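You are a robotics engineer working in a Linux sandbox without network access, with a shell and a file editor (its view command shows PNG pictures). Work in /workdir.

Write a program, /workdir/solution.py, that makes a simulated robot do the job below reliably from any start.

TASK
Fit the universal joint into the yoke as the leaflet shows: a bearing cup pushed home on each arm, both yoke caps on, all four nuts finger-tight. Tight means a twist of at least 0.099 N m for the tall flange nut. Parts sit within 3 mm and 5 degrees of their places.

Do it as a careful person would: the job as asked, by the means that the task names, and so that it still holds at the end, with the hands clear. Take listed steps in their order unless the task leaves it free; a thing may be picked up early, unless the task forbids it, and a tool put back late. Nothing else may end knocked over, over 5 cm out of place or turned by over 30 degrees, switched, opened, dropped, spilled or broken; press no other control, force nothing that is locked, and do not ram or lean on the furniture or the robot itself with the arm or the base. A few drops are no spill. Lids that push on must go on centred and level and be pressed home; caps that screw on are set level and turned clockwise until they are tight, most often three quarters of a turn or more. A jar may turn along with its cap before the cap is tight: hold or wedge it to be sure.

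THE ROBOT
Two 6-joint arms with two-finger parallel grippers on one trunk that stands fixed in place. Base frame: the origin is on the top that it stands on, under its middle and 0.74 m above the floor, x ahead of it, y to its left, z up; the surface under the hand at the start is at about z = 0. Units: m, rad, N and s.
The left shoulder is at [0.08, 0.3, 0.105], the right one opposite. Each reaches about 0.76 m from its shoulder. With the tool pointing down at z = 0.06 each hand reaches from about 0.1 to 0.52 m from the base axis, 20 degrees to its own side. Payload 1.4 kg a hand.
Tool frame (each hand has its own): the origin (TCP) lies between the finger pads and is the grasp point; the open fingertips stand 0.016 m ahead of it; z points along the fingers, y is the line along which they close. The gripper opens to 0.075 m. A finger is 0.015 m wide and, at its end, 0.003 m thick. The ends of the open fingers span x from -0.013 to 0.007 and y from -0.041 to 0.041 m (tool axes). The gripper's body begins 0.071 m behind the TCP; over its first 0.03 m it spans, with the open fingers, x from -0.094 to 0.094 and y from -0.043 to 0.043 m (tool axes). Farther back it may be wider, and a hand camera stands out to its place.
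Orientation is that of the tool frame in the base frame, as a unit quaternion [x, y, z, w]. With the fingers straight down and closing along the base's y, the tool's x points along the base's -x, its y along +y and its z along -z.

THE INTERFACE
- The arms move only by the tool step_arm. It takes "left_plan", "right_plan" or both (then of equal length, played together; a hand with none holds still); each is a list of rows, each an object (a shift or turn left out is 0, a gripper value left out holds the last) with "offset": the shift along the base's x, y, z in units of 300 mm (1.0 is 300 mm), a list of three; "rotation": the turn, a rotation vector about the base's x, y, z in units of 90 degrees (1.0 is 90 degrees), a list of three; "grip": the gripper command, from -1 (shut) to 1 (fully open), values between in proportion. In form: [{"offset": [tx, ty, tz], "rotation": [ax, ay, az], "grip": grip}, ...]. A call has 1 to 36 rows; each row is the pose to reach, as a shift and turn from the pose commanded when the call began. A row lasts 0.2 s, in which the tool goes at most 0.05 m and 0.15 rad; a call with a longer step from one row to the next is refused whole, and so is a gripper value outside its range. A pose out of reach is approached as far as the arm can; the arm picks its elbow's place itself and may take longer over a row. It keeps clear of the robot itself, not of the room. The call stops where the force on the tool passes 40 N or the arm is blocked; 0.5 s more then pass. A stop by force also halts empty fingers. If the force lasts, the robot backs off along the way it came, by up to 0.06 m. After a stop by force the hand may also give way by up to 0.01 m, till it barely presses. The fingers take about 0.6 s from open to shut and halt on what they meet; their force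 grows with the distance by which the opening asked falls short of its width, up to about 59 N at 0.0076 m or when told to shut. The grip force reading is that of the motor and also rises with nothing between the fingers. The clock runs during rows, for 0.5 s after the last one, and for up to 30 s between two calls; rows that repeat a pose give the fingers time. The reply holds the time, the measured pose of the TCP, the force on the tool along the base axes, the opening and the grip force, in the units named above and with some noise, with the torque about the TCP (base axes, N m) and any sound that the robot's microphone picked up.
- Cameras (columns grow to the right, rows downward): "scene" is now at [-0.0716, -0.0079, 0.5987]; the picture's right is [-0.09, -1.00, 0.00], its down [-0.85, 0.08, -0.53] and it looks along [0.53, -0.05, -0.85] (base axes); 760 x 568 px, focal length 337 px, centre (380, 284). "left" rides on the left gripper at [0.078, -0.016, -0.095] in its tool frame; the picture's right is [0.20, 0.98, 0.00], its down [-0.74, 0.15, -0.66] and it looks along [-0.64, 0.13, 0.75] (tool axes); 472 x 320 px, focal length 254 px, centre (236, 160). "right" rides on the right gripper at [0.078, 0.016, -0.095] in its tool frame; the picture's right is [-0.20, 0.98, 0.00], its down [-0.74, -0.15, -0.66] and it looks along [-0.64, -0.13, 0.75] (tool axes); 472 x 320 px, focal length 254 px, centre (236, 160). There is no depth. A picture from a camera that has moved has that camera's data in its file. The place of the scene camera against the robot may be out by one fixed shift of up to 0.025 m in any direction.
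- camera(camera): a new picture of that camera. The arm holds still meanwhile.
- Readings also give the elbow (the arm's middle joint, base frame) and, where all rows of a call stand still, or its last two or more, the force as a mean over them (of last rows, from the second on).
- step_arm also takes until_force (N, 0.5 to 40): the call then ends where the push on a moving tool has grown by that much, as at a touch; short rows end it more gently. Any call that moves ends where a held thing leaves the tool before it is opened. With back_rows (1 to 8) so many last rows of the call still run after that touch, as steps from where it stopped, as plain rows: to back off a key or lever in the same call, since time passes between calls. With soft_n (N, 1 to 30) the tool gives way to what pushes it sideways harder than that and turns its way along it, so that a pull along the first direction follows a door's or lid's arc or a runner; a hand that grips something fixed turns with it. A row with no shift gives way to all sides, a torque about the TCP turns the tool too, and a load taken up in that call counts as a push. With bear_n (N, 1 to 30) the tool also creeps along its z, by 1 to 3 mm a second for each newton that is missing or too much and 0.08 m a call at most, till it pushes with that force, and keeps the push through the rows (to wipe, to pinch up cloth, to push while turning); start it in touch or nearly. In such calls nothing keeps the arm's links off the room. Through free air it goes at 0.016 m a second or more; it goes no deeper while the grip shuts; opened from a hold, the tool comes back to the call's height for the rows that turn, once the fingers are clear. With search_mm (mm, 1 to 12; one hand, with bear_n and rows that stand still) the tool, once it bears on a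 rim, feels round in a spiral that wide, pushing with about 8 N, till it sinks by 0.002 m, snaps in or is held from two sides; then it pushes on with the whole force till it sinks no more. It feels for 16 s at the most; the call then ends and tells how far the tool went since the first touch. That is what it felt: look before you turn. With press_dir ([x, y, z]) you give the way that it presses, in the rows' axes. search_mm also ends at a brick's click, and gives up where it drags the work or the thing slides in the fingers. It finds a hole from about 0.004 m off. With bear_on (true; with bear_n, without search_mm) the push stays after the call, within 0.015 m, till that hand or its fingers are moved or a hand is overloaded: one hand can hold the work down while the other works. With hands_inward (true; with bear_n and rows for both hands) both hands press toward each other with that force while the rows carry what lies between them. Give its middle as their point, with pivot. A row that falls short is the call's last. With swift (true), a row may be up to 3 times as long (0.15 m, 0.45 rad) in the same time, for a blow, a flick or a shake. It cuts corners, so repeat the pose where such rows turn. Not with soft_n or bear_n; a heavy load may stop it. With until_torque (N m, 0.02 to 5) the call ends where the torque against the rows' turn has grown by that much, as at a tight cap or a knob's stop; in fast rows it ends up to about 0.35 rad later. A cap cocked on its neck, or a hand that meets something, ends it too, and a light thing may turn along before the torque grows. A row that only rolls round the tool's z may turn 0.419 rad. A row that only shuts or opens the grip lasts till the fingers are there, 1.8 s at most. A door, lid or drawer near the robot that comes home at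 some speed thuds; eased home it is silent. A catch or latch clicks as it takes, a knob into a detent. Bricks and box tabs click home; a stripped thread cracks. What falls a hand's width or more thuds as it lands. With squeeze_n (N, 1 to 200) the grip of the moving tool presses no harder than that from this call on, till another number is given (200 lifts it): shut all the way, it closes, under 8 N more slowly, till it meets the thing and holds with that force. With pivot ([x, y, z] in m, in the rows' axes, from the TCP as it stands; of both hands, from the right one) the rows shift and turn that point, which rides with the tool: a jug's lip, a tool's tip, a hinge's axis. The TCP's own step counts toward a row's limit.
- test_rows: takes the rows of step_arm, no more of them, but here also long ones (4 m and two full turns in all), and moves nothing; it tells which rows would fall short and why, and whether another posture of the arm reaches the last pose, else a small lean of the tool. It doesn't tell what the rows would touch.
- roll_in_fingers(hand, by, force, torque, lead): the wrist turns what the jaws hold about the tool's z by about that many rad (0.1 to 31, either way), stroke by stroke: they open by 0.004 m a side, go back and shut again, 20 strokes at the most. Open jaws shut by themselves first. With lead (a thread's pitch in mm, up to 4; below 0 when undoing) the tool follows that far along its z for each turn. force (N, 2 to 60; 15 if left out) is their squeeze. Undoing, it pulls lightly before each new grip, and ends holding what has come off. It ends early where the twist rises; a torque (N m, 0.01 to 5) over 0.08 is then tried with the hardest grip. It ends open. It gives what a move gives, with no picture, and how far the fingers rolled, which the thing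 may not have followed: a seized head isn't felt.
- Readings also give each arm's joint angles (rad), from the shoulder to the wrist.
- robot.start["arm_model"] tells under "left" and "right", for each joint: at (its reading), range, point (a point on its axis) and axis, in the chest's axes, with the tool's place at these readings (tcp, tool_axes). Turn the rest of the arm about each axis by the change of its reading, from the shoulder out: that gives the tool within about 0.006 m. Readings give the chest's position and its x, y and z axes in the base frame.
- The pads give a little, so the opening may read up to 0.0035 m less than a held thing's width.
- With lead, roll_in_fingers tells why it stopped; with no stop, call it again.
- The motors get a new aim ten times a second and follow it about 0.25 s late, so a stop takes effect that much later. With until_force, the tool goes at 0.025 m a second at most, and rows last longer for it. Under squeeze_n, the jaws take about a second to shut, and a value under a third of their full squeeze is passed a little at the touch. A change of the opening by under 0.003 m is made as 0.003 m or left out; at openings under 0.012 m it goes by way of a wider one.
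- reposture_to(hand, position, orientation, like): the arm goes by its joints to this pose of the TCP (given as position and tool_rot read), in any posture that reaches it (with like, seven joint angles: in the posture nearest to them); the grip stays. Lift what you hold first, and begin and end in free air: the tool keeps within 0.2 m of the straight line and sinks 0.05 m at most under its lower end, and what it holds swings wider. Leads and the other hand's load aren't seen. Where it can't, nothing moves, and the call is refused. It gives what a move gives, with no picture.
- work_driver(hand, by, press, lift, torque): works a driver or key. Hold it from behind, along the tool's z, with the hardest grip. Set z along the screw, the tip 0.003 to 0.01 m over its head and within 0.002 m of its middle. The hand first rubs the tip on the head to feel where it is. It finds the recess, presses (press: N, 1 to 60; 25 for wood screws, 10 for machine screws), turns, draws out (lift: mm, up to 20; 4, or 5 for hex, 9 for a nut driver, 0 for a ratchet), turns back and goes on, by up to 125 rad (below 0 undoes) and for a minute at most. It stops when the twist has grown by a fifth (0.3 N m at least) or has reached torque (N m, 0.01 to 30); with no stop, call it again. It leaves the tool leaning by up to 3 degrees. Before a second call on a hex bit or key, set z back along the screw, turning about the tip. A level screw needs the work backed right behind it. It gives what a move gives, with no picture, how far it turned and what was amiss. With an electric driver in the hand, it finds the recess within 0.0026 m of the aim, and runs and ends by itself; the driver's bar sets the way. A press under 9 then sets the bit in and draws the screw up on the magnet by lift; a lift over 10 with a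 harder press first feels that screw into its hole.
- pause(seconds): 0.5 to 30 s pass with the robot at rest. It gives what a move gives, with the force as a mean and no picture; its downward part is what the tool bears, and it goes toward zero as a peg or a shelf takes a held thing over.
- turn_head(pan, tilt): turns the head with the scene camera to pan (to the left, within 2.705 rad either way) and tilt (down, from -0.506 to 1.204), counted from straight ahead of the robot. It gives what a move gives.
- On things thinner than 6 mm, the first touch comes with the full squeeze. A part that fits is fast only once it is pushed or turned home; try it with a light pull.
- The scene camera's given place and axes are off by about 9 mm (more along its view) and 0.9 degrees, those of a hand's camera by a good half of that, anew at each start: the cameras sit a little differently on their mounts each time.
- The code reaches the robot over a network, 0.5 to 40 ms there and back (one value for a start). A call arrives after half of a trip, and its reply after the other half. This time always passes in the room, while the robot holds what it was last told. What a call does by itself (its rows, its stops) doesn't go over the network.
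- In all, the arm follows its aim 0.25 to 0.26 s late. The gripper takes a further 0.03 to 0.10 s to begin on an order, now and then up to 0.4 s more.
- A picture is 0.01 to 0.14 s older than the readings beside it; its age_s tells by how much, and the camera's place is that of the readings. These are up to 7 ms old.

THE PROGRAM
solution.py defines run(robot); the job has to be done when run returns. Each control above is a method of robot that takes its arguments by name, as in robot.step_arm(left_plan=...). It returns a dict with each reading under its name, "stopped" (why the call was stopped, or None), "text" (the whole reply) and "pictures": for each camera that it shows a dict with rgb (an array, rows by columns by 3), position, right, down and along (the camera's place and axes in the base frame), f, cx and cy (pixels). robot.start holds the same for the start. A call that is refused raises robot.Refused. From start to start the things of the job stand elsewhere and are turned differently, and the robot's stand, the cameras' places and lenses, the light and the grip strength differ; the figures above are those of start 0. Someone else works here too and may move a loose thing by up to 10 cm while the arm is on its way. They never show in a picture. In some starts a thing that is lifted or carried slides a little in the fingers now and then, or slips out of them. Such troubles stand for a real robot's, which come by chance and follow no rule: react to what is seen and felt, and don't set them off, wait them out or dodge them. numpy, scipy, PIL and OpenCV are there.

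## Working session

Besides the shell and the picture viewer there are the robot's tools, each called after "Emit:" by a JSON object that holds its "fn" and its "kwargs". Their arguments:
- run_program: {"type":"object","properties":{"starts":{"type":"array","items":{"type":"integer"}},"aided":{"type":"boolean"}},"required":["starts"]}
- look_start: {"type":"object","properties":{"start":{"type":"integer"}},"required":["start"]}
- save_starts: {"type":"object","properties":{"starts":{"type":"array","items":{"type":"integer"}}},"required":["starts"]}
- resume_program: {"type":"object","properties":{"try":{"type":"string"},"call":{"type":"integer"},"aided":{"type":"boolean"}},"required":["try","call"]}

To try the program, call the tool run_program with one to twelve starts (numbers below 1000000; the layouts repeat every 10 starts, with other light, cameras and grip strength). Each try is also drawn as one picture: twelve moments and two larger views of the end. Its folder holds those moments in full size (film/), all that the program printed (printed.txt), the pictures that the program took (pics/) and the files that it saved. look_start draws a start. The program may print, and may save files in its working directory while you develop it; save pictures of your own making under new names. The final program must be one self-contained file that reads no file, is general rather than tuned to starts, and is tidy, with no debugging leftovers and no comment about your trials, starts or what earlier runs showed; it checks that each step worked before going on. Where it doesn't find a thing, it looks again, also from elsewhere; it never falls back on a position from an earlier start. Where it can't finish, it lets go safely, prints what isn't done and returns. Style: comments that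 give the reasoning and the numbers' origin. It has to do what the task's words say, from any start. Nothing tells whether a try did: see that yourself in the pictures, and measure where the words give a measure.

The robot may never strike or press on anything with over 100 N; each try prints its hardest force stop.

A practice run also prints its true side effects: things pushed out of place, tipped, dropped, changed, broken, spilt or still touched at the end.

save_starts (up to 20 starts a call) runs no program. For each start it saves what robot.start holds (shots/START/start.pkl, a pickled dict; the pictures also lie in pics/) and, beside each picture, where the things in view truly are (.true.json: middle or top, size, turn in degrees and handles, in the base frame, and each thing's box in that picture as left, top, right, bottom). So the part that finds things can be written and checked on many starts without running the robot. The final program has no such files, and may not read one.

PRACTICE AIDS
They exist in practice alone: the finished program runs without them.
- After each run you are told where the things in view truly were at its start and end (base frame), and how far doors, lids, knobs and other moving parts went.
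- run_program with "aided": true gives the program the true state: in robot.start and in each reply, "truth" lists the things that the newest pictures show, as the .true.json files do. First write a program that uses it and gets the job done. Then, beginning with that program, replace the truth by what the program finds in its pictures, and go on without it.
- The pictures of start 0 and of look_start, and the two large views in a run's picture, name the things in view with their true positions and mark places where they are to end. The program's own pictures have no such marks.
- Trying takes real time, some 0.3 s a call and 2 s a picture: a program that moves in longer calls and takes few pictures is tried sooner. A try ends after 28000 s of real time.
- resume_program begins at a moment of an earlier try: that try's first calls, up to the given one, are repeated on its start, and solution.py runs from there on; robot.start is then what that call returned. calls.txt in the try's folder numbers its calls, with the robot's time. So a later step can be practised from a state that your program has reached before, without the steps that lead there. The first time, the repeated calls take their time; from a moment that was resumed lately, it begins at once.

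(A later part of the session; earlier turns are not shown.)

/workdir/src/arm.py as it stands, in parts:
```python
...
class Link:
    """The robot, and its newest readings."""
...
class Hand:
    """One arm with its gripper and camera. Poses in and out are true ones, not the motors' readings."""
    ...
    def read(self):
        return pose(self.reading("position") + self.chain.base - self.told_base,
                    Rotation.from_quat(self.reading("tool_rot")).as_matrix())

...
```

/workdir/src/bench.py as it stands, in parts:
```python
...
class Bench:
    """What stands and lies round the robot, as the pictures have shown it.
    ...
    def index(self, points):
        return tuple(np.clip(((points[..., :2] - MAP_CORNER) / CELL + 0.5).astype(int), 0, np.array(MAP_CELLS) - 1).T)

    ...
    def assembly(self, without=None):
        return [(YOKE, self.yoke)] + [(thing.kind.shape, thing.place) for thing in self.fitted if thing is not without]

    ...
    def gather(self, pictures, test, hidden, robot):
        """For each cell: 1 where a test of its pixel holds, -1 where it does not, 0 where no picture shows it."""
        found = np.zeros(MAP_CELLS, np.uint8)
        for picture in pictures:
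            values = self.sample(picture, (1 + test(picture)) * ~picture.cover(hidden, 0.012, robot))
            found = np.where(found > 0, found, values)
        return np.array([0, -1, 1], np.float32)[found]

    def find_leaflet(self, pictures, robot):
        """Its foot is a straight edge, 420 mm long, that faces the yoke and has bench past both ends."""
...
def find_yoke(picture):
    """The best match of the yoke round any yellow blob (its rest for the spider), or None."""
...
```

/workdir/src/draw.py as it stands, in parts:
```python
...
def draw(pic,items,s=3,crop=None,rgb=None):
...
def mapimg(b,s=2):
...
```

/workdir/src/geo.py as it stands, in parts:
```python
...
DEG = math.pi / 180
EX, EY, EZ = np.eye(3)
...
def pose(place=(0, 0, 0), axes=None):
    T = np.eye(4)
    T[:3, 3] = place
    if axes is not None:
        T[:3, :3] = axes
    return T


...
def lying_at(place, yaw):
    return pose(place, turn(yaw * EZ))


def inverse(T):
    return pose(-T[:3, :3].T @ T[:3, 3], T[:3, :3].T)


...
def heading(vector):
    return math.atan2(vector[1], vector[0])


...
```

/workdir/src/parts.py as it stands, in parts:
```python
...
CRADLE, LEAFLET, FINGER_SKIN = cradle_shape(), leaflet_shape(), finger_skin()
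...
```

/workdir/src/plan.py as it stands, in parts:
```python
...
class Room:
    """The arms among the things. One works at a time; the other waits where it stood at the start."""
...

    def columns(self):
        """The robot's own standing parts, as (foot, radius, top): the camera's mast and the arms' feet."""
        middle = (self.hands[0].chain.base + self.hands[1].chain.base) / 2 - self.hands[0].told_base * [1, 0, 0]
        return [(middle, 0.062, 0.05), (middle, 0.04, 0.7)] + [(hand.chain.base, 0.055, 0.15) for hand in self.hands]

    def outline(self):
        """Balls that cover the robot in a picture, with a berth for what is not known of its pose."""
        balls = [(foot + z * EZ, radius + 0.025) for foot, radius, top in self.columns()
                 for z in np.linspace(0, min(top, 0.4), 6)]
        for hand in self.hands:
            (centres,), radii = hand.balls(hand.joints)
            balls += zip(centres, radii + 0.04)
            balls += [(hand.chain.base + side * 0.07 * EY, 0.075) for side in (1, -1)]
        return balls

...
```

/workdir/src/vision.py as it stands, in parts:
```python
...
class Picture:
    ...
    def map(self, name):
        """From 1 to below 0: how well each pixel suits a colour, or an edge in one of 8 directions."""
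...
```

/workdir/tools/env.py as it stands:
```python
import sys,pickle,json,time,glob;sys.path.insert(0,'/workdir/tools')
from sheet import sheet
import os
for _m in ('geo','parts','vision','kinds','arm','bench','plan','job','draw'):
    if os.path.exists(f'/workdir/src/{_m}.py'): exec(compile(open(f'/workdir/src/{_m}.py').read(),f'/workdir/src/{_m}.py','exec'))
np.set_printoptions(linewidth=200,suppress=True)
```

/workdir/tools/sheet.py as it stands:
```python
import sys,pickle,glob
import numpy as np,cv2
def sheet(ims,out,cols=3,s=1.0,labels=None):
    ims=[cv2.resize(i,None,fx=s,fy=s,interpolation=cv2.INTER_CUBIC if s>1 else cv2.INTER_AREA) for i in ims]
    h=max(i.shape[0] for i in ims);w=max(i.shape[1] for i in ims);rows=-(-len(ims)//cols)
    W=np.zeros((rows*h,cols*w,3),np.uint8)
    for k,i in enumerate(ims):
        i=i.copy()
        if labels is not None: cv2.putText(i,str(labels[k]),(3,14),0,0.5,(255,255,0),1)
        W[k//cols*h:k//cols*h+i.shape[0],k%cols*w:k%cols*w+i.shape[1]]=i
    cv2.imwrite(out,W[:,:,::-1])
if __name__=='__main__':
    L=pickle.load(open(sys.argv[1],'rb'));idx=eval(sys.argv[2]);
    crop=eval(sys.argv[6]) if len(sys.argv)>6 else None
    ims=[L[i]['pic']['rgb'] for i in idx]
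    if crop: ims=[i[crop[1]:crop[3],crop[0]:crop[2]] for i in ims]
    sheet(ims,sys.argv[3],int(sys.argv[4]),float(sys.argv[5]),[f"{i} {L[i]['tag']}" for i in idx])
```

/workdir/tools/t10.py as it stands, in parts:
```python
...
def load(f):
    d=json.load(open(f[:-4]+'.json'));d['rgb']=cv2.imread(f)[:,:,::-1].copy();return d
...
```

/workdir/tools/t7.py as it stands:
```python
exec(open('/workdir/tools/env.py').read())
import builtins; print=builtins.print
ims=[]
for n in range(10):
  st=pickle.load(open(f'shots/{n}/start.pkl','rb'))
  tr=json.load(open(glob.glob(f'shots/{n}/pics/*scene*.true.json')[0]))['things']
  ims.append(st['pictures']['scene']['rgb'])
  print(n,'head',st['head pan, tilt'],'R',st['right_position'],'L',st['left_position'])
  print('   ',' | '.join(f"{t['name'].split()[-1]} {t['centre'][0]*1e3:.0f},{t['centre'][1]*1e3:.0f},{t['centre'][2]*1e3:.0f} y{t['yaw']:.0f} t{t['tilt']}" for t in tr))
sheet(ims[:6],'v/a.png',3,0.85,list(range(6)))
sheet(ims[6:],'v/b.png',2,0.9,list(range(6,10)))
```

```bash
cd /workdir; cat src/xa.py src/xb.py; ls tools old; cat tools/ds.py
```

```text
def blobs(mask, least=4):
    count, _, stats, centres = cv2.connectedComponentsWithStats(mask.astype(np.uint8))
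    return [(centres[k], stats[k, 4]) for k in range(1, count) if stats[k, 4] >= least]

def flat(xy, z, yaw): return pose([xy[0], xy[1], z], turn(yaw * EZ))
def yaw_of(T): return heading(T[:3, 0])
AX = pose(0.066 * EZ)

def find_yoke(pic):
    best = []
    for centre, area in blobs(pic.like('yellow', 1.3) > 0.4, 30):
        p = pic.on_level(centre, (AXIS_HEIGHT - 12) * MM)
        if size(p[:2]) > 0.9: continue
        best += pic.search(single(YOKE), [flat(p, 0, a * DEG) for a in range(-90, 90, 6)], 8)[:1]
    best.sort(key=lambda r: -r[0])
    T = best[0][1]
    m = pic.fit(single(YOKE), T, T, belief([20, 20, 0.1], [0.1, 0.1, 10]))
    return m.place, best[0][0], m.share

def view(hand, target, yaw, pitch, dist, up):
    R = hanging(yaw * DEG, pitch * DEG)
    ray = hand.mount[:3, :3] @ unit([0, -math.tan(up * DEG), 1])
    return pose(target - R @ (hand.mount[:3, 3] + ray * dist), R)

def bearing(hand, p): return heading(np.asarray(p)[:3] - hand.chain.base)

def sight_yoke(hand, pic, Y, rough=False, others=(), extra=()):
    pieces = single(YOKE) + list(extra)
    start = Y
    if rough:
        res = pic.search(pieces, [pose(pic.camera[:3, 2] * d * MM) @ Y @ spin(a * DEG * EZ) for d in (-20, -10, 0, 10, 20) for a in (-6, 0, 6)], 70, others, level=False)
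        ms = [pic.fit(pieces, T, Y, belief(20, 4), others, reaches=(10, 8, 6, 4, 3, 2, 2)) for _, T in res[:3]]
        return max(ms, key=lambda m: m.share)
    return pic.fit(pieces, start, Y, belief(3, 1), others, reaches=(7, 5, 3, 2, 2))

class S: pass

def go(s, T, width=None, load=None):
    h = s.h; q = h.chain.solve(T)[0]
    s.room.things = [(YOKE, s.Y)] + [(a, s.Y @ b) for a, b in s.fixed] + s.furniture + [(a, b) for a, b in s.loose]
    print(f'[{CALLS[0]}] go margin {h.margin(q):.2f} clear {s.room.clearance(h, q, width, load)[0]*1e3:.1f}')
    if h.margin(q) < 0.02: raise Trouble('reach')
    s.room.travel(h, q, width, load)

def true_pose(t, s=None):
    T = flat(t['centre'], t['centre'][2], t['yaw'] * DEG)
    if 'cup' in t['name']: T = T @ spin(math.pi / 2 * EZ)
    if 'board' in t['name'] or 'leaflet' in t['name']: T[2, 3] = 0
    return T if s is None else s.shift @ T

def setup(robot, true_yoke):
    s = S(); s.link = Link(robot); s.h = h = Hand(s.link, 'right'); s.l = Hand(s.link, 'left')
    s.room = Room([s.h, s.l]); s.fixed = []; s.loose = []
    s.truth0 = robot.start['truth']
    pic = Picture(robot.start['pictures']['scene'])
    s.Y, score, share = find_yoke(pic); print('yoke', p6(s.Y), score, share)
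    s.furniture = [(sh, true_pose(t)) for n, sh in (('board', BOARD), ('joint leaflet', LEAFLET)) for t in s.truth0 if n in t['name']]
    b = bearing(h, s.Y[:3, 3]) / DEG
    for k, (yaw, pitch, dist, up) in enumerate([(0, 25, 0.22, 18), (-45, 10, 0.2, 18), (-85, 20, 0.2, 20), (-40, 35, 0.19, 22), (0, 0, 0.18, 18), (0, 50, 0.27, 22), (45, 30, 0.2, 22), (95, 5, 0.19, 18)]):
        T = view(h, s.Y[:3, 3] + 0.06 * EZ, b + yaw, pitch, dist, up)
        if h.margin(h.chain.solve(T))[0] < 0.05 or s.room.clearance(h, h.chain.solve(T))[0] < 0.005: continue
        go(s, T)
        pic = h.look()
        m = sight_yoke(h, pic, s.Y, rough=k < 3)
        print(k, 'share', round(m.share, 2), m.count, g6(s.Y @ AX, m.place @ AX))
        snap(pic, [(YOKE, m.place)], 'cal')
        if m.share > 0.55:
            h.sightings.append((pic.motors, inverse(pic.tool) @ m.place))
            s.Y = h.calibrate(s.Y)
    print('errors', fmt(h.errors / DEG), 'Y', p6(s.Y))
    s.shift = pose(np.r_[s.Y[:2, 3] - true_yoke, 0])
    s.furniture = [(a, s.shift @ b) for a, b in s.furniture]
    s.loose = [(sh, true_pose(t, s)) for n, sh in (('spider', SPIDER), ('cup', CUP), ('cap', CAP), ('nut', NUT)) for t in s.truth0 if n in t['name']]
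    return s

def take(s, shape, k=0):
    i = [i for i, (a, b) in enumerate(s.loose) if a is shape][k]
    return s.loose.pop(i)[1]

def locate(h, shape, T, radius=40, yaws=(0,), others=(), spread=None):
    pic = h.look()
    res = pic.search(single(shape), [pose(T[:3, 3], turn(a * DEG * EZ) @ T[:3, :3]) for a in yaws], radius, others)
    m = pic.fit(single(shape), res[0][1], res[0][1], belief([5, 5, 0.5], [0.4, 0.4, 10]) if spread is None else spread, others)
    print(f'[{CALLS[0]}] locate score {res[0][0]:.2f} share {m.share:.2f} n {m.count}', g6(T, m.place))
    snap(pic, [(shape, m.place)], 'locate')
    return m.place

def held(h, pic, shape, G, others=()):
    T = pic.tool @ G
    m = pic.fit(single(shape), T, T, belief([2, 0.5, 2], [3, 6, 3], pic.tool[:3, :3]), others, reaches=(6, 4, 3, 2, 2))
    G2 = inverse(pic.tool) @ m.place
    return G2, m

def both(s, shape=None, G=None, tag=''):
    h = s.h; pic = h.look()
    m = sight_yoke(h, pic, s.Y, others=[(shape, pic.tool @ G)] if shape else (), extra=s.fixed)
    g = g6(s.Y @ AX, m.place @ AX)
    if m.share > 0.4: h.correct(pic, s.Y, m.place)
    items = [(YOKE, s.Y)] + [(a, s.Y @ b) for a, b in s.fixed]
    txt = ''
    if shape:
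        G2, m2 = held(h, pic, shape, G, items)
        txt = f'held {m2.share:.2f} n {m2.count} {g6(G, G2)}'
        G = G2; items.append((shape, pic.tool @ G))
    print(f'[{CALLS[0]}] {tag} yoke {m.share:.2f} n {m.count} {g} {txt}')
    snap(pic, items, tag)
    return G

def corner_grasp(yaw, pitch, corner):
    """the pad's front corner at this place (mm) in the part's frame"""
    R = hanging(yaw, pitch * DEG)
    return pose((np.array(corner) - R @ [7, 0, 15.8]) * MM, R)

def best(s, Ts, width, load=None):
    h = s.h; s.room.things = [(YOKE, s.Y)] + s.furniture + [(a, b) for a, b in s.loose]
    Ts = np.array(Ts); q = h.chain.solve(Ts.reshape(-1, 4, 4))
    v = np.minimum(h.margin(q) / 0.3, s.room.clearance(h, q, width, load) / 0.005).reshape(len(Ts), -1).min(1)
    print('best', fmt(v, 2)); return int(v.argmax())

def reach(s, shape, P, A, width, heights=(40, 15, 0, 0), yaws=(0,)):
    h = s.h
    go(s, pose(heights[0] * MM * EZ) @ P @ A, width)
    P = locate(h, shape, P, 40, yaws)
    for z in heights[1:]:
        h.glide(pose(z * MM * EZ) @ P @ A, rest=2, pace=0.012)
        P = locate(h, shape, P, 8)
        print('  miss', g6(P @ A, h.place))
    return P

def seat_spider(s):
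    h = s.h; link = s.link
    P = take(s, SPIDER)
    As = [spin((k + 0.5) * math.pi / 2 * EZ) @ corner_grasp(0, 40, (-1, 0, 3)) for k in range(4)]
    A = As[best(s, [P @ A for A in As], 0.05)]
    P = reach(s, SPIDER, P, A, 0.05, yaws=(-4, 0, 4))
    h.open_to(0, squeeze_n=35); state(h, 'closed')
    G = inverse(h.place) @ P
    h.glide(pose(0.03 * EZ) @ h.place); state(h, 'lifted')
    pic = h.look(); G2, m = held(h, pic, SPIDER, G); print(m.share, g6(G, G2)); G = G2
    seats = [s.Y @ pose(0.066 * EZ, turn(k * math.pi / 2 * EZ)) for k in range(4)]
    seat = seats[best(s, [[T @ inverse(G), pose(0.04 * EZ) @ T @ inverse(G)] for T in seats], 0.04)]
    go(s, pose(0.04 * EZ) @ seat @ inverse(G), load=(SPIDER, G))
    G = both(s, SPIDER, G, tag='over')
    for z in (18, 14, 14, 3, -2):
        h.glide(pose(z * MM * EZ) @ seat @ inverse(G), rest=2, pace=0.01)
        G = both(s, SPIDER, G, tag=f'z{z}'); print('  miss', g6(seat, h.place @ G), near(s, 'spider', seat[:3, 3]))
    h.open_to(0.042)
    h.glide(pose(0.035 * EZ) @ h.place)
    s.fixed = [(SPIDER, AX)]
    both(s, tag='done'); print(near(s, 'spider', seat[:3, 3]))

def near(s, name, p):
    ts = truth(s.link, name)
    if not ts: return None
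    t = min(ts, key=lambda t: size(carry(s.shift, t['centre']) - p[:3]))
    return fmt(carry(inverse(s.Y) @ s.shift, t['centre']) * 1e3, 0), t['yaw'], t['tilt']

def grab(s, shape, C, A, width, force=35, **k):
    h = s.h
    C = reach(s, shape, C, A, width, **k)
    h.open_to(0, squeeze_n=force); state(h, 'closed')
    G = inverse(h.place) @ C
    h.glide(pose(0.03 * EZ) @ h.place); state(h, 'lifted')
    pic = h.look(); G, m = held(h, pic, shape, G); snap(pic, [(shape, pic.tool @ G)], 'held'); print(m.share, g6(inverse(A), G))
    return G

def push_pose(lean, twist):
    """closed fingers behind the cup, in the cup's frame"""
    R = hanging(0, lean * DEG) @ turn(twist * DEG * EZ)
    tips = grid((-7, 7), (-2.5, 2.5), [15.8]) @ R.T
    front = tips[tips[:, 0] > tips[:, 0].max() - 0.5].mean(0)
    return pose((np.array([-CUP_HALF, 0, 0]) - front) * MM, R)

def cup_seat(s, k): return s.Y @ AX @ spin(k * math.pi / 2 * EZ) @ pose([0.0322, 0, 0], turn(math.pi * EZ))
def yo(s, T): return g6(np.eye(4), inverse(s.Y) @ T)

KJ = np.array([350, 350, 350, 11, 13, 9.])
def press(h, force, at, hold=2, base=None):
    pts, axes, tool = h.chain.hinges(h.joints)
    dq = np.cross(axes, at - pts) @ force / KJ
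    a, b = h.aimed(True), (h.joints if base is None else base) + dq
    n = 1 + int(np.abs(b - a).max() / 0.04)
    return h.run(list(np.linspace(a, b, n + 1)[1:]) + [b] * hold, pressing=True)
def yo(s, T): return g6(np.eye(4), inverse(s.Y) @ T)
def run(robot):
    s = restore('/workdir/runs/019_start9/ck_cal.pkl', robot); h = s.h; link = s.link
    C = take(s, CUP, 0)
    A = corner_grasp(0, 10, (5, 0, -3))
    G = grab(s, CUP, C, A, 0.04, 35)
    spot = np.array([0.20, -0.02, 0]); b = bearing(h, spot)
    P = flat(spot, 0.0135, b - 90 * DEG)
    go(s, pose(0.03 * EZ) @ P @ inverse(G), load=(CUP, G))
    for z in (6, 2, -1):
        h.glide(pose(z * MM * EZ) @ P @ inverse(G), rest=2, pace=0.008); state(h)
    h.open_to(0.04)
    h.glide(pose(0.03 * EZ) @ h.place)
    for k in range(3):
        P = locate(h, CUP, P, 30); print(near(s, 'cup', spot)); h.still(10)
    A = spin(math.pi * EZ) @ pose((np.array([CUP_HALF - 5, 0, -4]) + [7, 0, 15.8]) * MM, hanging(0))
    keep('laid', s, robot)
    G = grab(s, CUP, P, A, 0.04, 50)
    keep('inside', s, robot)
old:
arm.py
dbg.py
e1.py
e2.py
e3.py
fit0.py
geo.py
parts.py
vision.py
xa.py
xb.py
xlib.py

tools:
ba.py
c1.py
crop.py
ds.py
env.py
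f1.py
f2.py
mk.sh
p1.py
sheet.py
t1.py
t10.py
t11.py
t12.py
t2.py
t3.py
t4.py
t5.py
t6.py
t7.py
t8.py
t9.py
tri.py
x.sh
y1.py
y2.py
import sys,glob,cv2
sys.path.insert(0,'/workdir/tools');from sheet import sheet
# ds.py run 'lo-hi,n,...' cols scale [crop]
d=glob.glob(f'/workdir/runs/{int(sys.argv[1]):03d}_*')[0]
fs=[]
for part in sys.argv[2].split(','):
    lo,hi=(part.split('-')*2)[:2] if '-' not in part else part.split('-')
    fs+=[f for f in sorted(glob.glob(d+'/d[0-9]*.jpg')) if int(lo)<=int(f.split('/')[-1][1:5])<=int(hi)]
ims=[cv2.imread(f)[:,:,::-1] for f in fs]
lab=None
if len(sys.argv)>5:
    c=eval(sys.argv[5]);ims=[i[c[1]:c[3],c[0]:c[2]] for i in ims];lab=[f.split('/')[-1][1:-4] for f in fs]
sheet(ims,'/workdir/v/a.png',int(sys.argv[3]),float(sys.argv[4]),lab);print(len(ims))
```

```bash
cd /workdir; python3 tools/t11.py 'range(10,22)'; python3 tools/t7.py | head -60; ls runs runs/007* runs/00*17* 2>/dev/null | head -120
```

```text
10 yoke [0.0 0.0 13.8 -0.2 0.3 0.0] leaflet [64 19] -32 14 spi5/0.0 cap4/0.3 cap5/0.2 cup58/1.1 cup5/1.1 cup48/2.0 cup10/2.0 nut5/0.7 nut5/0.4 nut3/0.4 nut91/2.1 2.5 0.9 0.2
11 yoke [0.0 0.0 1.1 -0.3 0.2 -0.0] leaflet [3 -19] -0 14 spi3/0.0 cap4/0.5 cap5/0.7 cup10/1.1 cup3/0.6 cup3/0.7 cup9/1.5 nut6/0.0 nut9/0.0 nut6/0.6 nut22/0.1 1.5 0.9 0.2
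12 yoke [0.0 0.0 12.8 -0.2 -0.2 0.0] leaflet [-7 4] 0 14 spi5/0.2 cap7/0.6 cap9/0.4 cup14/0.8 cup13/1.1 cup9/1.7 nut35/0.1 nut5/0.0 nut9/0.1 nut7/0.2 1.5 0.9 0.2
13 yoke [0.0 0.0 0.5 0.8 -0.1 -0.0] leaflet [55 -8] -21 10 spi205/2.9 cap6/0.2 cap5/0.5 cup25/1.5 cup9/1.6 cup42/1.8 cup96/1.8 nut7/0.1 nut6/0.2 nut125/0.9 2.4 0.9 0.1
14 yoke [0.0 0.0 4.8 -0.5 0.8 -0.0] leaflet [-6 2] 0 15 spi4/0.1 cap3/0.4 cap4/0.0 cup10/0.9 cup11/0.7 cup9/0.6 cup13/1.8 nut144/0.6 nut9/0.1 nut5/0.0 nut5/0.0 1.4 0.9 0.2
15 yoke [0.0 0.0 -1.6 0.1 0.1 0.0] leaflet [-6 1] -2 17 spi4/0.0 cap190/1.0 cap6/0.1 cup8/1.6 cup12/0.9 cup12/1.1 cup19/1.5 nut5/1.1 nut9/0.2 nut6/0.2 nut5/0.6 1.8 1.0 0.2
16 yoke [0.0 0.0 -4.5 0.2 0.3 0.0] leaflet True 13 spi3/0.1 cap5/0.5 cap5/0.5 cup13/0.5 cup15/0.6 cup16/0.6 cup17/0.4 nut5/0.0 nut7/0.0 nut9/0.2 nut6/0.3 1.5 0.9 0.2
17 yoke [0.0 0.0 1.3 0.2 0.2 0.0] leaflet [-7 5] 1 10 spi1/0.1 cap4/0.1 cap5/0.1 cup16/1.4 cup13/0.8 cup48/0.8 nut4/0.4 nut3/0.2 nut4/0.2 nut19/0.4 1.4 0.9 0.1
18 yoke [0.0 0.0 19.3 -0.1 -0.1 0.0] leaflet [-8 -2] -1 16 spi3/0.0 cap1/0.1 cap3/0.1 cup11/1.1 cup11/1.0 cup12/2.0 cup11/1.8 nut7/0.2 nut6/0.3 nut5/0.7 nut5/0.2 1.4 1.0 0.2
19 yoke [0.0 0.0 -16.2 -0.7 0.1 -0.0] leaflet [-10 4] -1 14 spi5/0.0 cap6/0.3 cap6/0.5 cup9/1.5 cup25/1.8 cup23/1.3 nut8/0.2 nut9/0.0 nut11/0.1 1.4 1.1 0.1
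20 yoke [0.0 0.0 -5.7 -0.6 -0.1 -0.0] leaflet [35 40] -24 12 spi6/0.1 cap7/0.4 cap8/0.3 cup32/0.3 cup26/0.3 cup36/0.7 cup90/0.7 nut10/0.4 nut5/0.6 nut4/0.4 nut98/0.2 2.3 0.9 0.1
21 yoke [0.0 0.0 13.2 -0.0 -0.3 0.0] leaflet [28 15] -16 12 spi4/0.1 cap4/0.6 cap5/0.6 cup13/0.1 cup33/0.0 cup23/0.0 cup79/0.0 nut7/0.4 nut191/0.9 nut5/0.9 1.5 1.0 0.1
0 head [-0.089, 1.014] R [0.3986, -0.2971, 0.131] L [0.3079, 0.297, 0.2951]
    spider 285,7,12 y167 t0 | cup 314,-264,22 y-36 t90 | cup 360,-296,22 y-36 t90 | cup 405,-329,22 y-36 t90 | cup 450,-362,22 y-36 t90 | cap 217,90,10 y-96 t0 | cap 175,160,10 y166 t0 | nut 385,-44,7 y90 t0 | nut 409,-232,7 y94 t0 | nut 159,-143,7 y134 t90 | nut 328,-377,15 y149 t0 | board 364,-339,8 y-36 t0 | tray 555,-449,15 y-45 t0 | leaflet 463,71,133 y-46 t0 | float 619,-569,10 y-45 t0 | float 682,-506,10 y-45 t0
1 head [-0.463, 1.08] R [0.397, -0.2975, 0.1313] L [0.2998, 0.2413, 0.1324]
    spider 214,40,12 y157 t0 | cup 359,-176,22 y-50 t90 | cup 395,-219,22 y-50 t90 | cup 431,-262,22 y-50 t90 | cup 467,-305,22 y-50 t90 | cap 116,1,10 y-12 t0 | cap 106,-170,10 y-39 t0 | nut 183,-212,7 y79 t0 | nut 305,-409,7 y-99 t0 | nut 592,-270,7 y-17 t0 | board 388,-261,8 y-50 t0 | tray 555,-449,15 y-45 t0 | leaflet 493,64,133 y-58 t0 | float 619,-569,10 y-45 t0 | float 682,-506,10 y-45 t0
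2 head [-0.291, 1.154] R [0.3985, -0.2978, 0.131] L [0.3976, 0.2974, 0.1328]
    spider 154,6,12 y-22 t0 | cup 225,-270,22 y-94 t90 | cup 221,-326,22 y-94 t90 | cup 217,-382,22 y-94 t90 | cap 359,48,10 y4 t0 | cap 148,163,10 y-8 t0 | nut 327,-86,17 y103 t0 | nut 280,-380,7 y33 t0 | nut 363,-105,7 y-75 t0 | nut 259,-197,7 y-156 t0 | board 187,-352,8 y-94 t0 | leaflet 571,-68,133 y-98 t0 | tray 275,-560,15 y-90 t0 | float 325,-690,10 y-90 t0 | float 235,-690,10 y-90 t0
3 head [-0.492, 1.093] R [0.3993, -0.2975, 0.1309] L [0.3001, 0.2417, 0.2949]
    spider 191,-350,12 y131 t0 | cup 369,-311,22 y-46 t90 | cup 408,-351,22 y-46 t90 | cup 447,-391,22 y-46 t90 | cup 486,-431,22 y-46 t90 | cap 312,-79,10 y-154 t0 | cap 34,156,10 y-102 t0 | nut 308,-444,7 y-7 t0 | nut 216,-48,7 y-128 t0 | nut 397,-172,7 y83 t0 | nut 546,-309,7 y-164 t0 | board 405,-394,8 y-46 t0 | tray 555,-520,15 y-45 t0 | leaflet 484,36,133 y-39 t0 | float 682,-576,10 y-45 t0 | float 619,-640,10 y-45 t0
4 head [-0.25, 1.194] R [0.3985, -0.2972, 0.131] L [0.3991, 0.2973, 0.1169]
    spider 175,176,12 y-137 t0 | cup 263,-201,22 y-90 t90 | cup 263,-257,22 y-90 t90 | cup 263,-313,22 y-90 t90 | cup 262,-369,22 y-90 t90 | cap 222,80,10 y173 t0 | cap 413,262,10 y-24 t0 | nut 142,-447,7 y-141 t0 | nut 365,-203,7 y70 t0 | nut 389,-2,7 y126 t0 | nut 161,-52,7 y172 t0 | board 231,-285,8 y-90 t0 | leaflet 535,-60,133 y-90 t0 | tray 275,-510,15 y-90 t0 | float 325,-640,10 y-90 t0 | float 235,-640,10 y-90 t0
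5 head [0.045, 1.031] R [0.3997, -0.2978, 0.1307] L [0.3962, 0.297, 0.1314]
    spider 314,206,12 y-77 t0 | cup 296,-200,22 y-83 t90 | cup 302,-255,22 y-83 t90 | cup 309,-311,22 y-83 t90 | cup 315,-367,22 y-83 t90 | cap 165,318,10 y175 t0 | cap 436,-45,10 y-133 t0 | nut 262,-219,15 y-145 t0 | nut 160,-241,7 y174 t0 | nut 175,-97,7 y58 t0 | nut 372,-138,7 y176 t0 | board 274,-287,8 y-83 t0 | tray 275,-510,15 y-90 t0 | leaflet 614,40,133 y-94 t0 | float 325,-640,10 y-90 t0 | float 235,-640,10 y-90 t0
6 head [-0.637, 1.173] R [0.1584, -0.5393, 0.1312] L [0.3973, 0.2972, 0.1325]
    spider 347,-18,12 y107 t0 | cup 297,-362,22 y-88 t90 | cup 299,-418,22 y-88 t90 | cup 300,-474,22 y-88 t90 | cup 302,-530,22 y-88 t90 | cap 107,-103,10 y-131 t0 | cap 72,119,10 y-108 t0 | nut -37,-474,7 y-43 t0 | nut 315,-289,7 y-118 t0 | nut 355,-232,7 y-160 t0 | nut 263,-353,15 y134 t0 | tray 225,-660,15 y-90 t0 | board 267,-447,8 y-88 t0 | float 185,-790,10 y-90 t0 | float 275,-790,10 y-90 t0
7 head [-0.073, 1.072] R [0.3989, -0.2972, 0.131] L [0.3983, 0.2975, 0.1318]
    spider 194,236,12 y-70 t0 | cup 224,-232,22 y-95 t90 | cup 219,-288,22 y-95 t90 | cup 215,-344,22 y-95 t90 | cap 340,368,10 y77 t0 | cap 427,235,10 y-127 t0 | nut 303,-163,7 y-79 t0 | nut 96,1,7 y-111 t0 | nut 281,-237,7 y125 t0 | nut 158,-233,15 y87 t0 | leaflet 580,-128,133 y-99 t0 | board 185,-314,8 y-95 t0 | tray 275,-510,15 y-90 t0 | float 325,-640,10 y-90 t0 | float 235,-640,10 y-90 t0
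8 head [-0.131, 1.007] R [0.3998, -0.2975, 0.1307] L [0.3969, 0.2972, 0.1325]
    spider 407,-25,12 y99 t0 | cup 316,-234,22 y-90 t90 | cup 315,-290,22 y-90 t90 | cup 315,-346,22 y-90 t90 | cup 314,-402,22 y-90 t90 | cap 418,123,10 y-116 t0 | cap 398,244,10 y141 t0 | nut 129,-229,7 y18 t0 | nut 114,-43,7 y134 t0 | nut 411,-178,7 y34 t0 | nut 183,-73,7 y-54 t0 | board 283,-319,8 y-90 t0 | tray 275,-510,15 y-90 t0 | leaflet 618,-109,133 y-97 t0 | float 325,-640,10 y-90 t0 | float 235,-640,10 y-90 t0
9 head [-0.394, 0.997] R [0.3976, -0.2976, 0.1319] L [0.3983, 0.2976, 0.1329]
    spider 357,-38,12 y80 t0 | cup 305,-289,22 y-86 t90 | cup 309,-345,22 y-86 t90 | cup 314,-401,22 y-86 t90 | cap 409,51,10 y40 t0 | cap 182,176,10 y135 t0 | nut 199,-201,7 y-51 t0 | nut 132,-164,7 y67 t0 | nut 352,-221,7 y-88 t0 | board 280,-376,8 y-86 t0 | leaflet 589,-161,133 y-83 t0 | tray 275,-610,15 y-90 t0
runs:
002_start1
003_start7
004_start7
005_start17
006_start17
008_start27
009_start9
010_start9
011_start9
012_start9
013_start9
014_start9
015_start9
016_start9
017_start9
018_start9
019_start9
020_start9
021_start9
022_start9
023_start9
024_start9
025_start9
026_start9
027_start9
028_start9
029_start9

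runs/005_start17:
calls.txt
film
film.png
log.pkl
pics
printed.txt
solution.py

runs/006_start17:
calls.txt
film
film.png
log.pkl
pics
printed.txt
solution.py
```

View /workdir/start0/pics/000_scene.png

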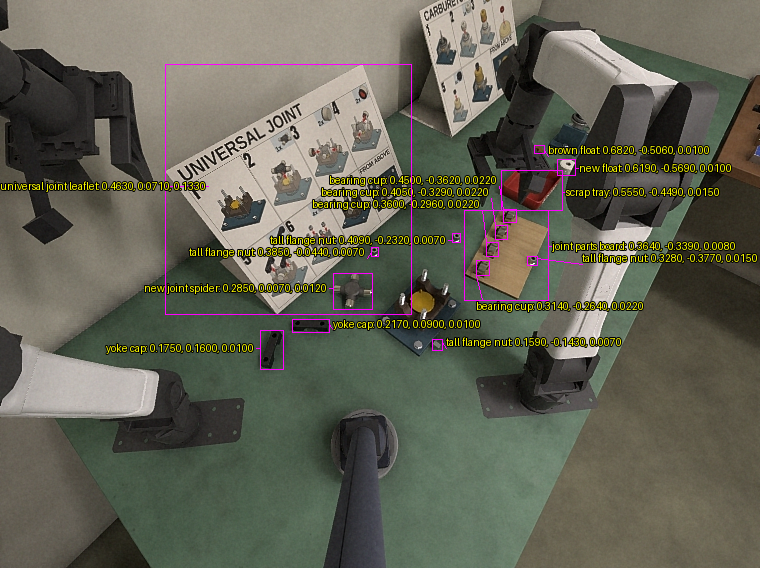

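```bash
cd /workdir; cat > tools/t13.py <<'EOF'
exec(open('/workdir/tools/env.py').read())
class R: Refused=KeyError
ims=[]
for n in eval(sys.argv[1]):
  st=pickle.load(open(f'shots/{n}/start.pkl','rb')); r=R(); r.start=st; L=Link(r);hs=[Hand(L,s) for s in('right','left')]
  tr=json.load(open(glob.glob(f'shots/{n}/pics/*scene*.true.json')[0]))['things']
  pic=Picture(st['pictures']['scene']);Y=find_yoke(pic);W=lying_at(Y[:3,3]*[1,1,0],heading(Y[:3,0]));pic.camera=W@inverse(Y)@pic.camera
  b=Bench(W);room=Room(hs,b);robot=room.outline()
  b.find_leaflet([pic],robot)
  bare=b.gather([pic], lambda picture: picture.map("ground") > -0.2, b.assembly(), robot)
  b.labels=np.where(bare>0,GREEN,np.where(bare<0,WOOD,UNSEEN)).astype(np.uint8)
  sh=W[:2,3]-pickle.load(open('v/lay.pkl','rb'))[n%10][:2,3]
  for x in tr:
    if 'joint leaflet' in x['name']: b.leaflet.append((LEAFLET,lying_at([*(x['centre'][:2]+sh),0],x['yaw']*DEG)))
  ims.append(mapimg(b)[0:660,150:850]); ims.append(draw(pic,[],1))
sheet(ims[:12],'v/a.png',4,0.6)
EOF
python3 tools/t13.py '(10,13,20,21)'
```

```text
(no output)
```

View /workdir/v/a.png

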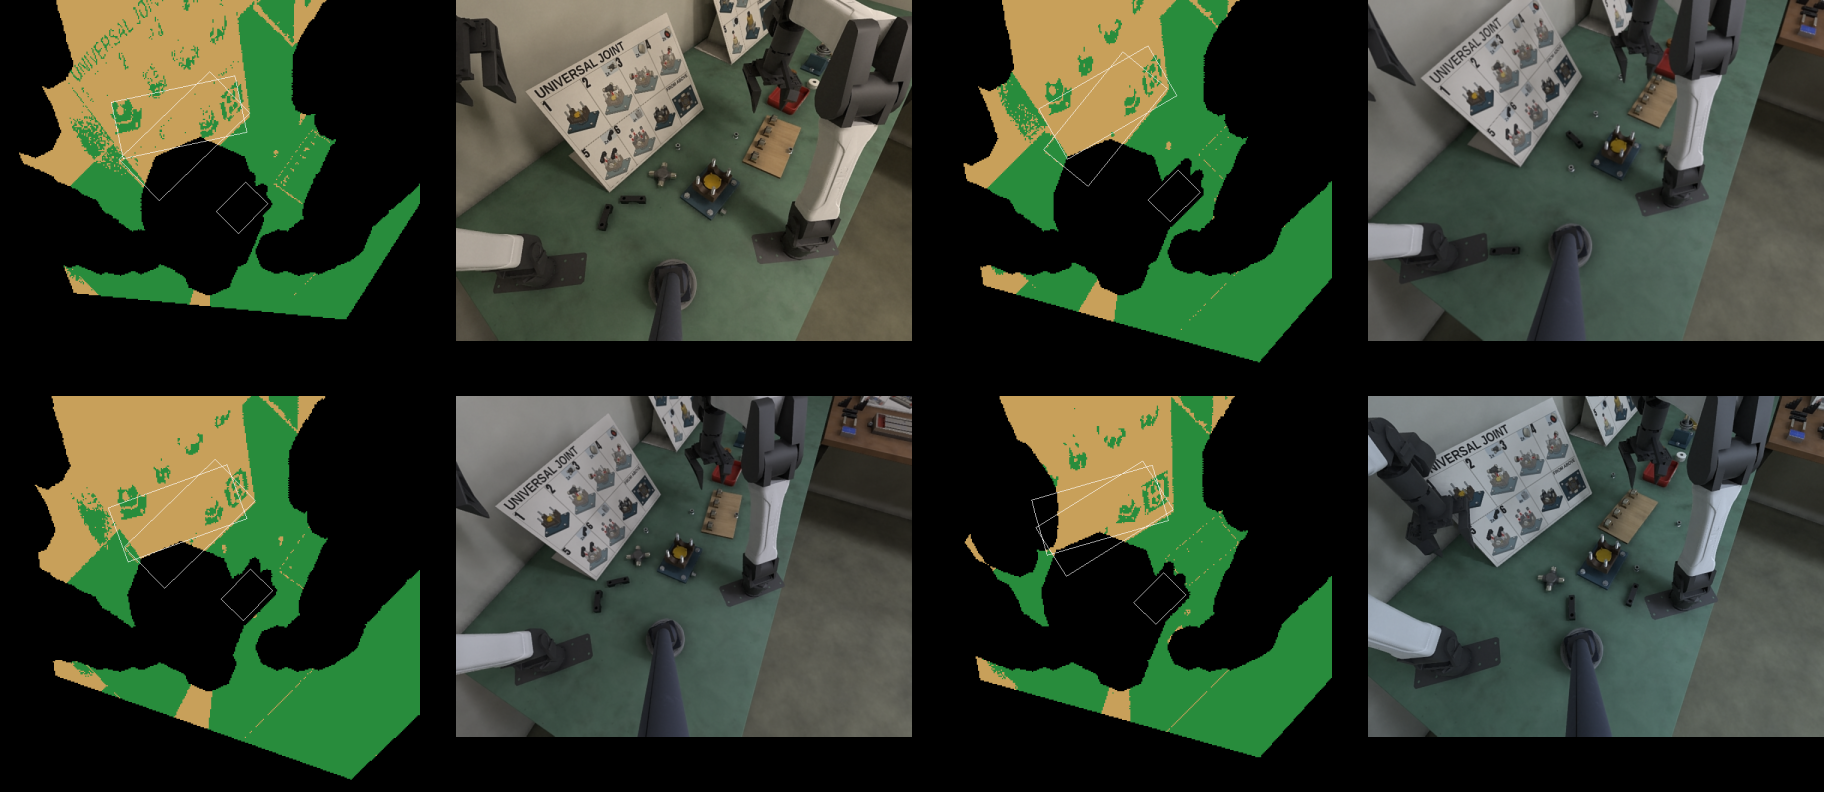

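```bash
cd /workdir; ls runs/005_start17/film runs/005_start17/pics | head -80
```

```text
runs/005_start17/film:
00_0s.png
01_7s.png
02_7s.png
03_12s.png
04_19s.png
05_19s.png
06_24s.png
07_24s.png
08_30s.png
09_31s.png
10_31s.png
11_31s.png

runs/005_start17/pics:
000_left.json
000_left.png
000_right.json
000_right.png
000_scene.json
000_scene.png
010_left.json
010_left.png
011_right.json
011_right.png
014_left.json
014_left.png
015_right.json
015_right.png
018_left.json
018_left.png
019_right.json
019_right.png
023_left.json
023_left.png
024_right.json
024_right.png
027_left.json
027_left.png
028_right.json
028_right.png
032_left.json
032_left.png
033_right.json
033_right.png
036_left.json
036_left.png
037_right.json
037_right.png
041_left.json
041_left.png
042_right.json
042_right.png
045_left.json
045_left.png
046_right.json
046_right.png
047_scene.json
047_scene.png
```

View /workdir/runs/005_start17/film.png

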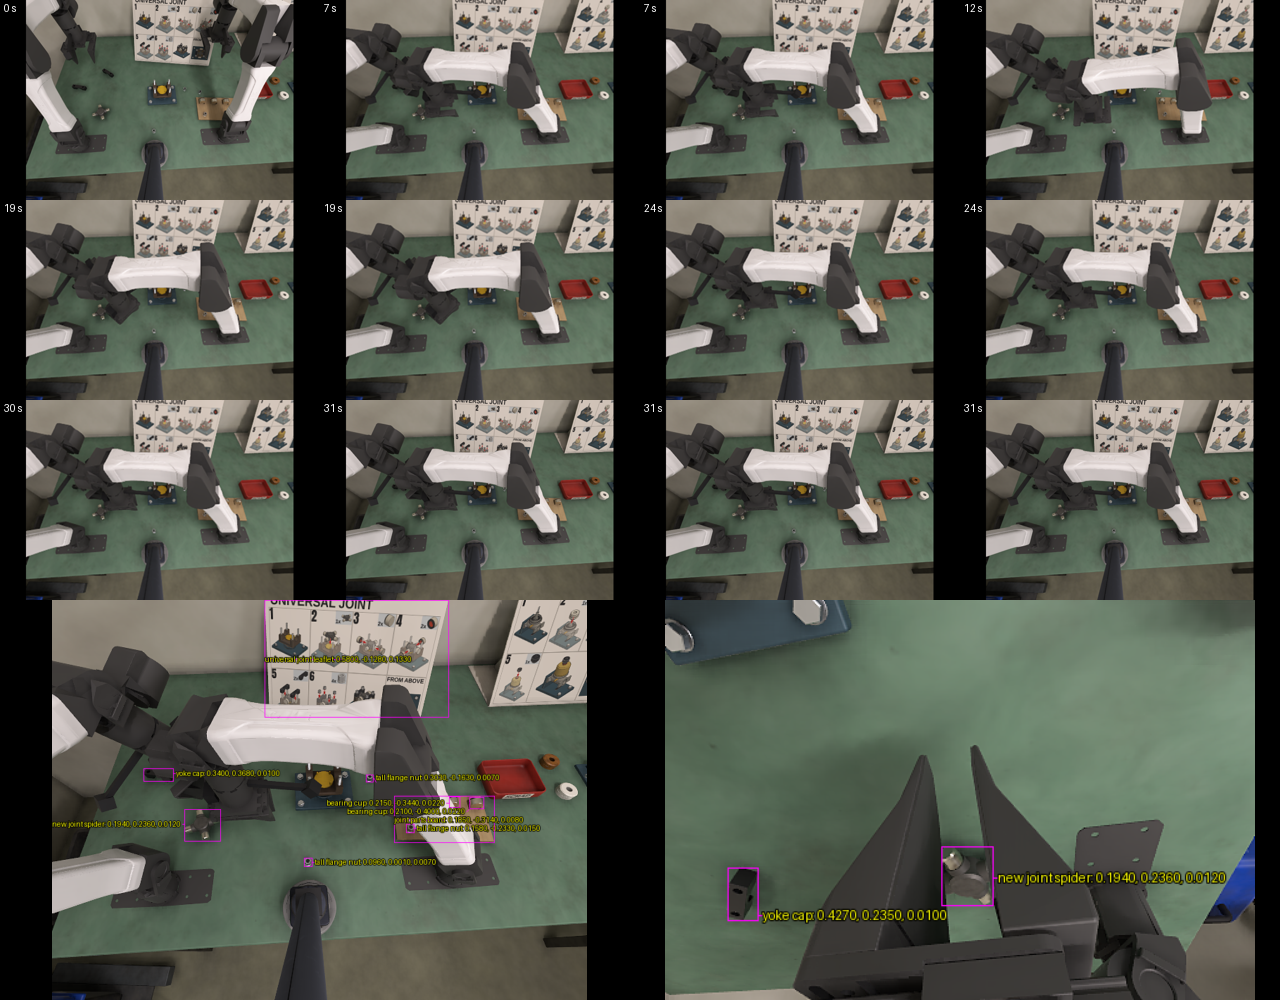

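```bash
cd /workdir; python3 - <<'EOF'
import re
p='src/plan.py'; s=open(p).read()
old=s[s.index('    def columns(self):'):s.index('        for hand in self.hands:\n            (centres,), radii')]
new='''    def columns(self):
        """The robot's own standing parts, as (foot, radius, top): the arms' feet, and the mast that leans back."""
        middle = self.hands[0].chain.base - self.hands[0].told_base
        return ([(hand.chain.base, 0.055, 0.15) for hand in self.hands]
                + [(middle, 0.062, 0.05), (middle - 0.015 * EX, 0.045, 0.15), (middle - 0.1 * EX, 0.08, 0.7)])

    def outline(self):
        """Balls that cover the robot in a picture, with a berth for what is not known of its pose."""
        balls = [(foot + z * EZ, radius + 0.025) for foot, radius, _ in self.columns() for z in (0, 0.05, 0.1)]
'''
s=s.replace(old,new); open(p,'w').write(s)
EOF
python3 tools/t11.py 'range(10,32)'
```

```text
10 yoke [0.0 0.0 13.8 -0.2 0.3 0.0] leaflet [-5 -3] 0 12 spi5/0.0 cap4/0.3 cap5/0.2 cup58/1.1 cup5/1.1 cup48/2.0 cup10/2.0 nut5/0.7 nut5/0.4 nut3/0.4 nut91/2.1 2.5 1.0 0.1
11 yoke [0.0 0.0 1.1 -0.3 0.2 -0.0] leaflet [-5 -7] -0 16 spi3/0.0 cap4/0.5 cap5/0.7 cup10/1.1 cup3/0.6 cup3/0.7 cup9/1.5 nut6/0.0 nut9/0.0 nut6/0.6 nut22/0.1 1.5 0.9 0.2
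12 yoke [0.0 0.0 12.8 -0.2 -0.2 0.0] leaflet [-7 4] 0 14 spi5/0.2 cap7/0.6 cap9/0.4 cup14/0.8 cup13/1.1 cup9/1.7 nut35/0.1 nut5/0.0 nut9/0.1 nut7/0.2 1.5 1.0 0.2
13 yoke [0.0 0.0 0.5 0.8 -0.1 -0.0] leaflet [-2 -7] -1 8 spi205/2.9 cap6/0.2 cap5/0.5 cup25/1.5 cup9/1.6 cup42/1.8 cup96/1.8 nut7/0.1 nut6/0.2 nut125/0.9 2.4 1.0 0.1
14 yoke [0.0 0.0 4.8 -0.5 0.8 -0.0] leaflet [-10 2] 0 15 spi4/0.1 cap3/0.4 cap4/0.0 cup10/0.9 cup11/0.7 cup9/0.6 cup13/1.8 nut144/0.6 nut9/0.1 nut5/0.0 nut5/0.0 1.5 1.0 0.2
15 yoke [0.0 0.0 -1.6 0.1 0.1 0.0] leaflet [-6 1] -2 17 spi4/0.0 cap190/1.0 cap6/0.1 cup8/1.6 cup12/0.9 cup12/1.1 cup19/1.5 nut5/1.1 nut9/0.2 nut6/0.2 nut5/0.6 1.6 1.0 0.2
16 yoke [0.0 0.0 -4.5 0.2 0.3 0.0] leaflet True 13 spi3/0.1 cap5/0.5 cap5/0.5 cup13/0.5 cup15/0.6 cup16/0.6 cup17/0.4 nut5/0.0 nut7/0.0 nut9/0.2 nut6/0.3 1.5 1.0 0.2
17 yoke [0.0 0.0 1.3 0.2 0.2 0.0] leaflet [-7 5] 1 10 spi1/0.1 cap4/0.1 cap5/0.1 cup16/1.4 cup13/0.8 cup48/0.8 nut4/0.4 nut3/0.2 nut4/0.2 nut19/0.4 1.5 1.0 0.1
18 yoke [0.0 0.0 19.3 -0.1 -0.1 0.0] leaflet [-8 -2] -1 16 spi3/0.0 cap1/0.1 cap3/0.1 cup11/1.1 cup11/1.0 cup12/2.0 cup11/1.8 nut7/0.2 nut6/0.3 nut5/0.7 nut5/0.2 1.5 1.0 0.2
19 yoke [0.0 0.0 -16.2 -0.7 0.1 -0.0] leaflet [-10 4] -1 14 spi5/0.0 cap6/0.3 cap6/0.5 cup9/1.5 cup25/1.8 cup23/1.3 nut8/0.2 nut9/0.0 nut11/0.1 1.5 1.0 0.2
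20 yoke [0.0 0.0 -5.7 -0.6 -0.1 -0.0] leaflet [-7 -2] 0 11 spi6/0.1 cap7/0.4 cap8/0.3 cup32/0.3 cup26/0.3 cup36/0.7 cup90/0.7 nut10/0.4 nut5/0.6 nut4/0.4 nut98/0.2 2.5 1.0 0.2
21 yoke [0.0 0.0 13.2 -0.0 -0.3 0.0] leaflet [-3 -5] -0 13 spi4/0.1 cap4/0.6 cap5/0.6 cup13/0.1 cup33/0.0 cup23/0.0 cup79/0.0 nut7/0.4 nut191/0.9 nut5/0.9 1.5 1.0 0.2
22 yoke [0.0 0.0 8.5 -0.2 -0.1 0.0] leaflet [-7 8] 0 17 spi8/0.2 cap7/0.4 cap11/0.4 cup15/0.9 cup16/1.0 cup7/1.6 nut36/0.2 nut2/0.2 nut6/0.2 nut6/0.1 1.5 1.0 0.2
23 yoke [0.0 0.0 -12.1 0.4 -0.4 0.0] leaflet [-1 -9] -1 10 spi179/3.8 cap7/0.3 cap5/0.5 cup9/2.4 cup11/1.7 cup36/2.4 cup19/1.8 nut134/0.8 nut8/0.0 nut10/0.2 nut124/1.5 1.5 0.9 0.1
24 yoke [0.0 0.0 18.2 0.2 0.3 0.0] leaflet [-8 0] 0 16 spi4/0.1 cap5/0.5 cap1/0.2 cup8/1.1 cup9/0.7 cup9/0.6 cup12/0.9 nut140/0.0 nut12/0.0 nut1/0.5 nut8/0.0 1.8 1.0 0.2
25 yoke [0.0 0.0 12.2 0.1 0.2 0.0] leaflet [-7 -1] 0 12 spi3/0.0 cap189/1.0 cap8/0.3 cup9/1.0 cup14/0.8 cup13/0.8 cup11/2.0 nut8/0.8 nut9/0.0 nut6/0.0 nut8/0.0 2.0 1.0 0.1
26 yoke [0.0 0.0 13.8 -0.0 0.1 -0.0] leaflet True 14 spi4/0.1 cap6/0.5 cap8/0.6 cup13/0.7 cup16/0.6 cup17/0.6 cup19/0.4 nut5/0.0 nut7/0.1 nut6/0.6 nut8/0.3 1.4 0.9 0.2
27 yoke [0.0 0.0 21.4 0.2 -0.0 -0.0] leaflet [-8 7] 1 12 spi1/0.1 cap2/0.1 cap2/0.2 cup15/0.9 cup14/0.8 cup7/1.1 nut5/0.0 nut4/0.1 nut5/0.0 nut17/0.3 1.8 0.9 0.1
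28 yoke [0.0 0.0 21.2 -0.1 -0.1 0.0] leaflet [-9 1] -1 16 spi2/0.0 cap2/0.2 cap2/0.2 cup12/1.1 cup16/0.9 cup16/1.4 cup22/1.4 nut5/0.3 nut5/0.2 nut1/0.7 nut5/0.1 1.4 0.9 0.2
29 yoke [0.0 0.0 -1.6 0.3 0.1 0.0] leaflet [-7 2] -1 19 spi4/0.0 cap4/0.2 cap3/0.3 cup17/0.5 cup20/1.3 cup15/2.4 cup35/1.4 nut6/0.2 nut6/0.1 nut8/0.0 1.5 1.1 0.2
30 yoke [0.0 0.0 11.1 0.2 -0.3 0.0] leaflet [-6 -4] 0 13 spi6/0.1 cap8/0.3 cap8/0.3 cup37/1.8 cup10/0.6 cup27/1.1 cup40/1.1 nut9/0.1 nut6/0.4 nut6/0.0 nut97/1.6 2.6 0.9 0.1
31 yoke [0.0 0.0 3.4 0.2 -0.2 0.0] leaflet [-5 -4] -0 15 spi5/0.0 cap5/0.5 cap5/0.7 cup9/0.7 cup12/1.3 cup14/1.0 cup9/2.0 nut8/0.0 nut194/0.1 nut21/1.1 nut11/0.2 1.5 1.0 0.2
```

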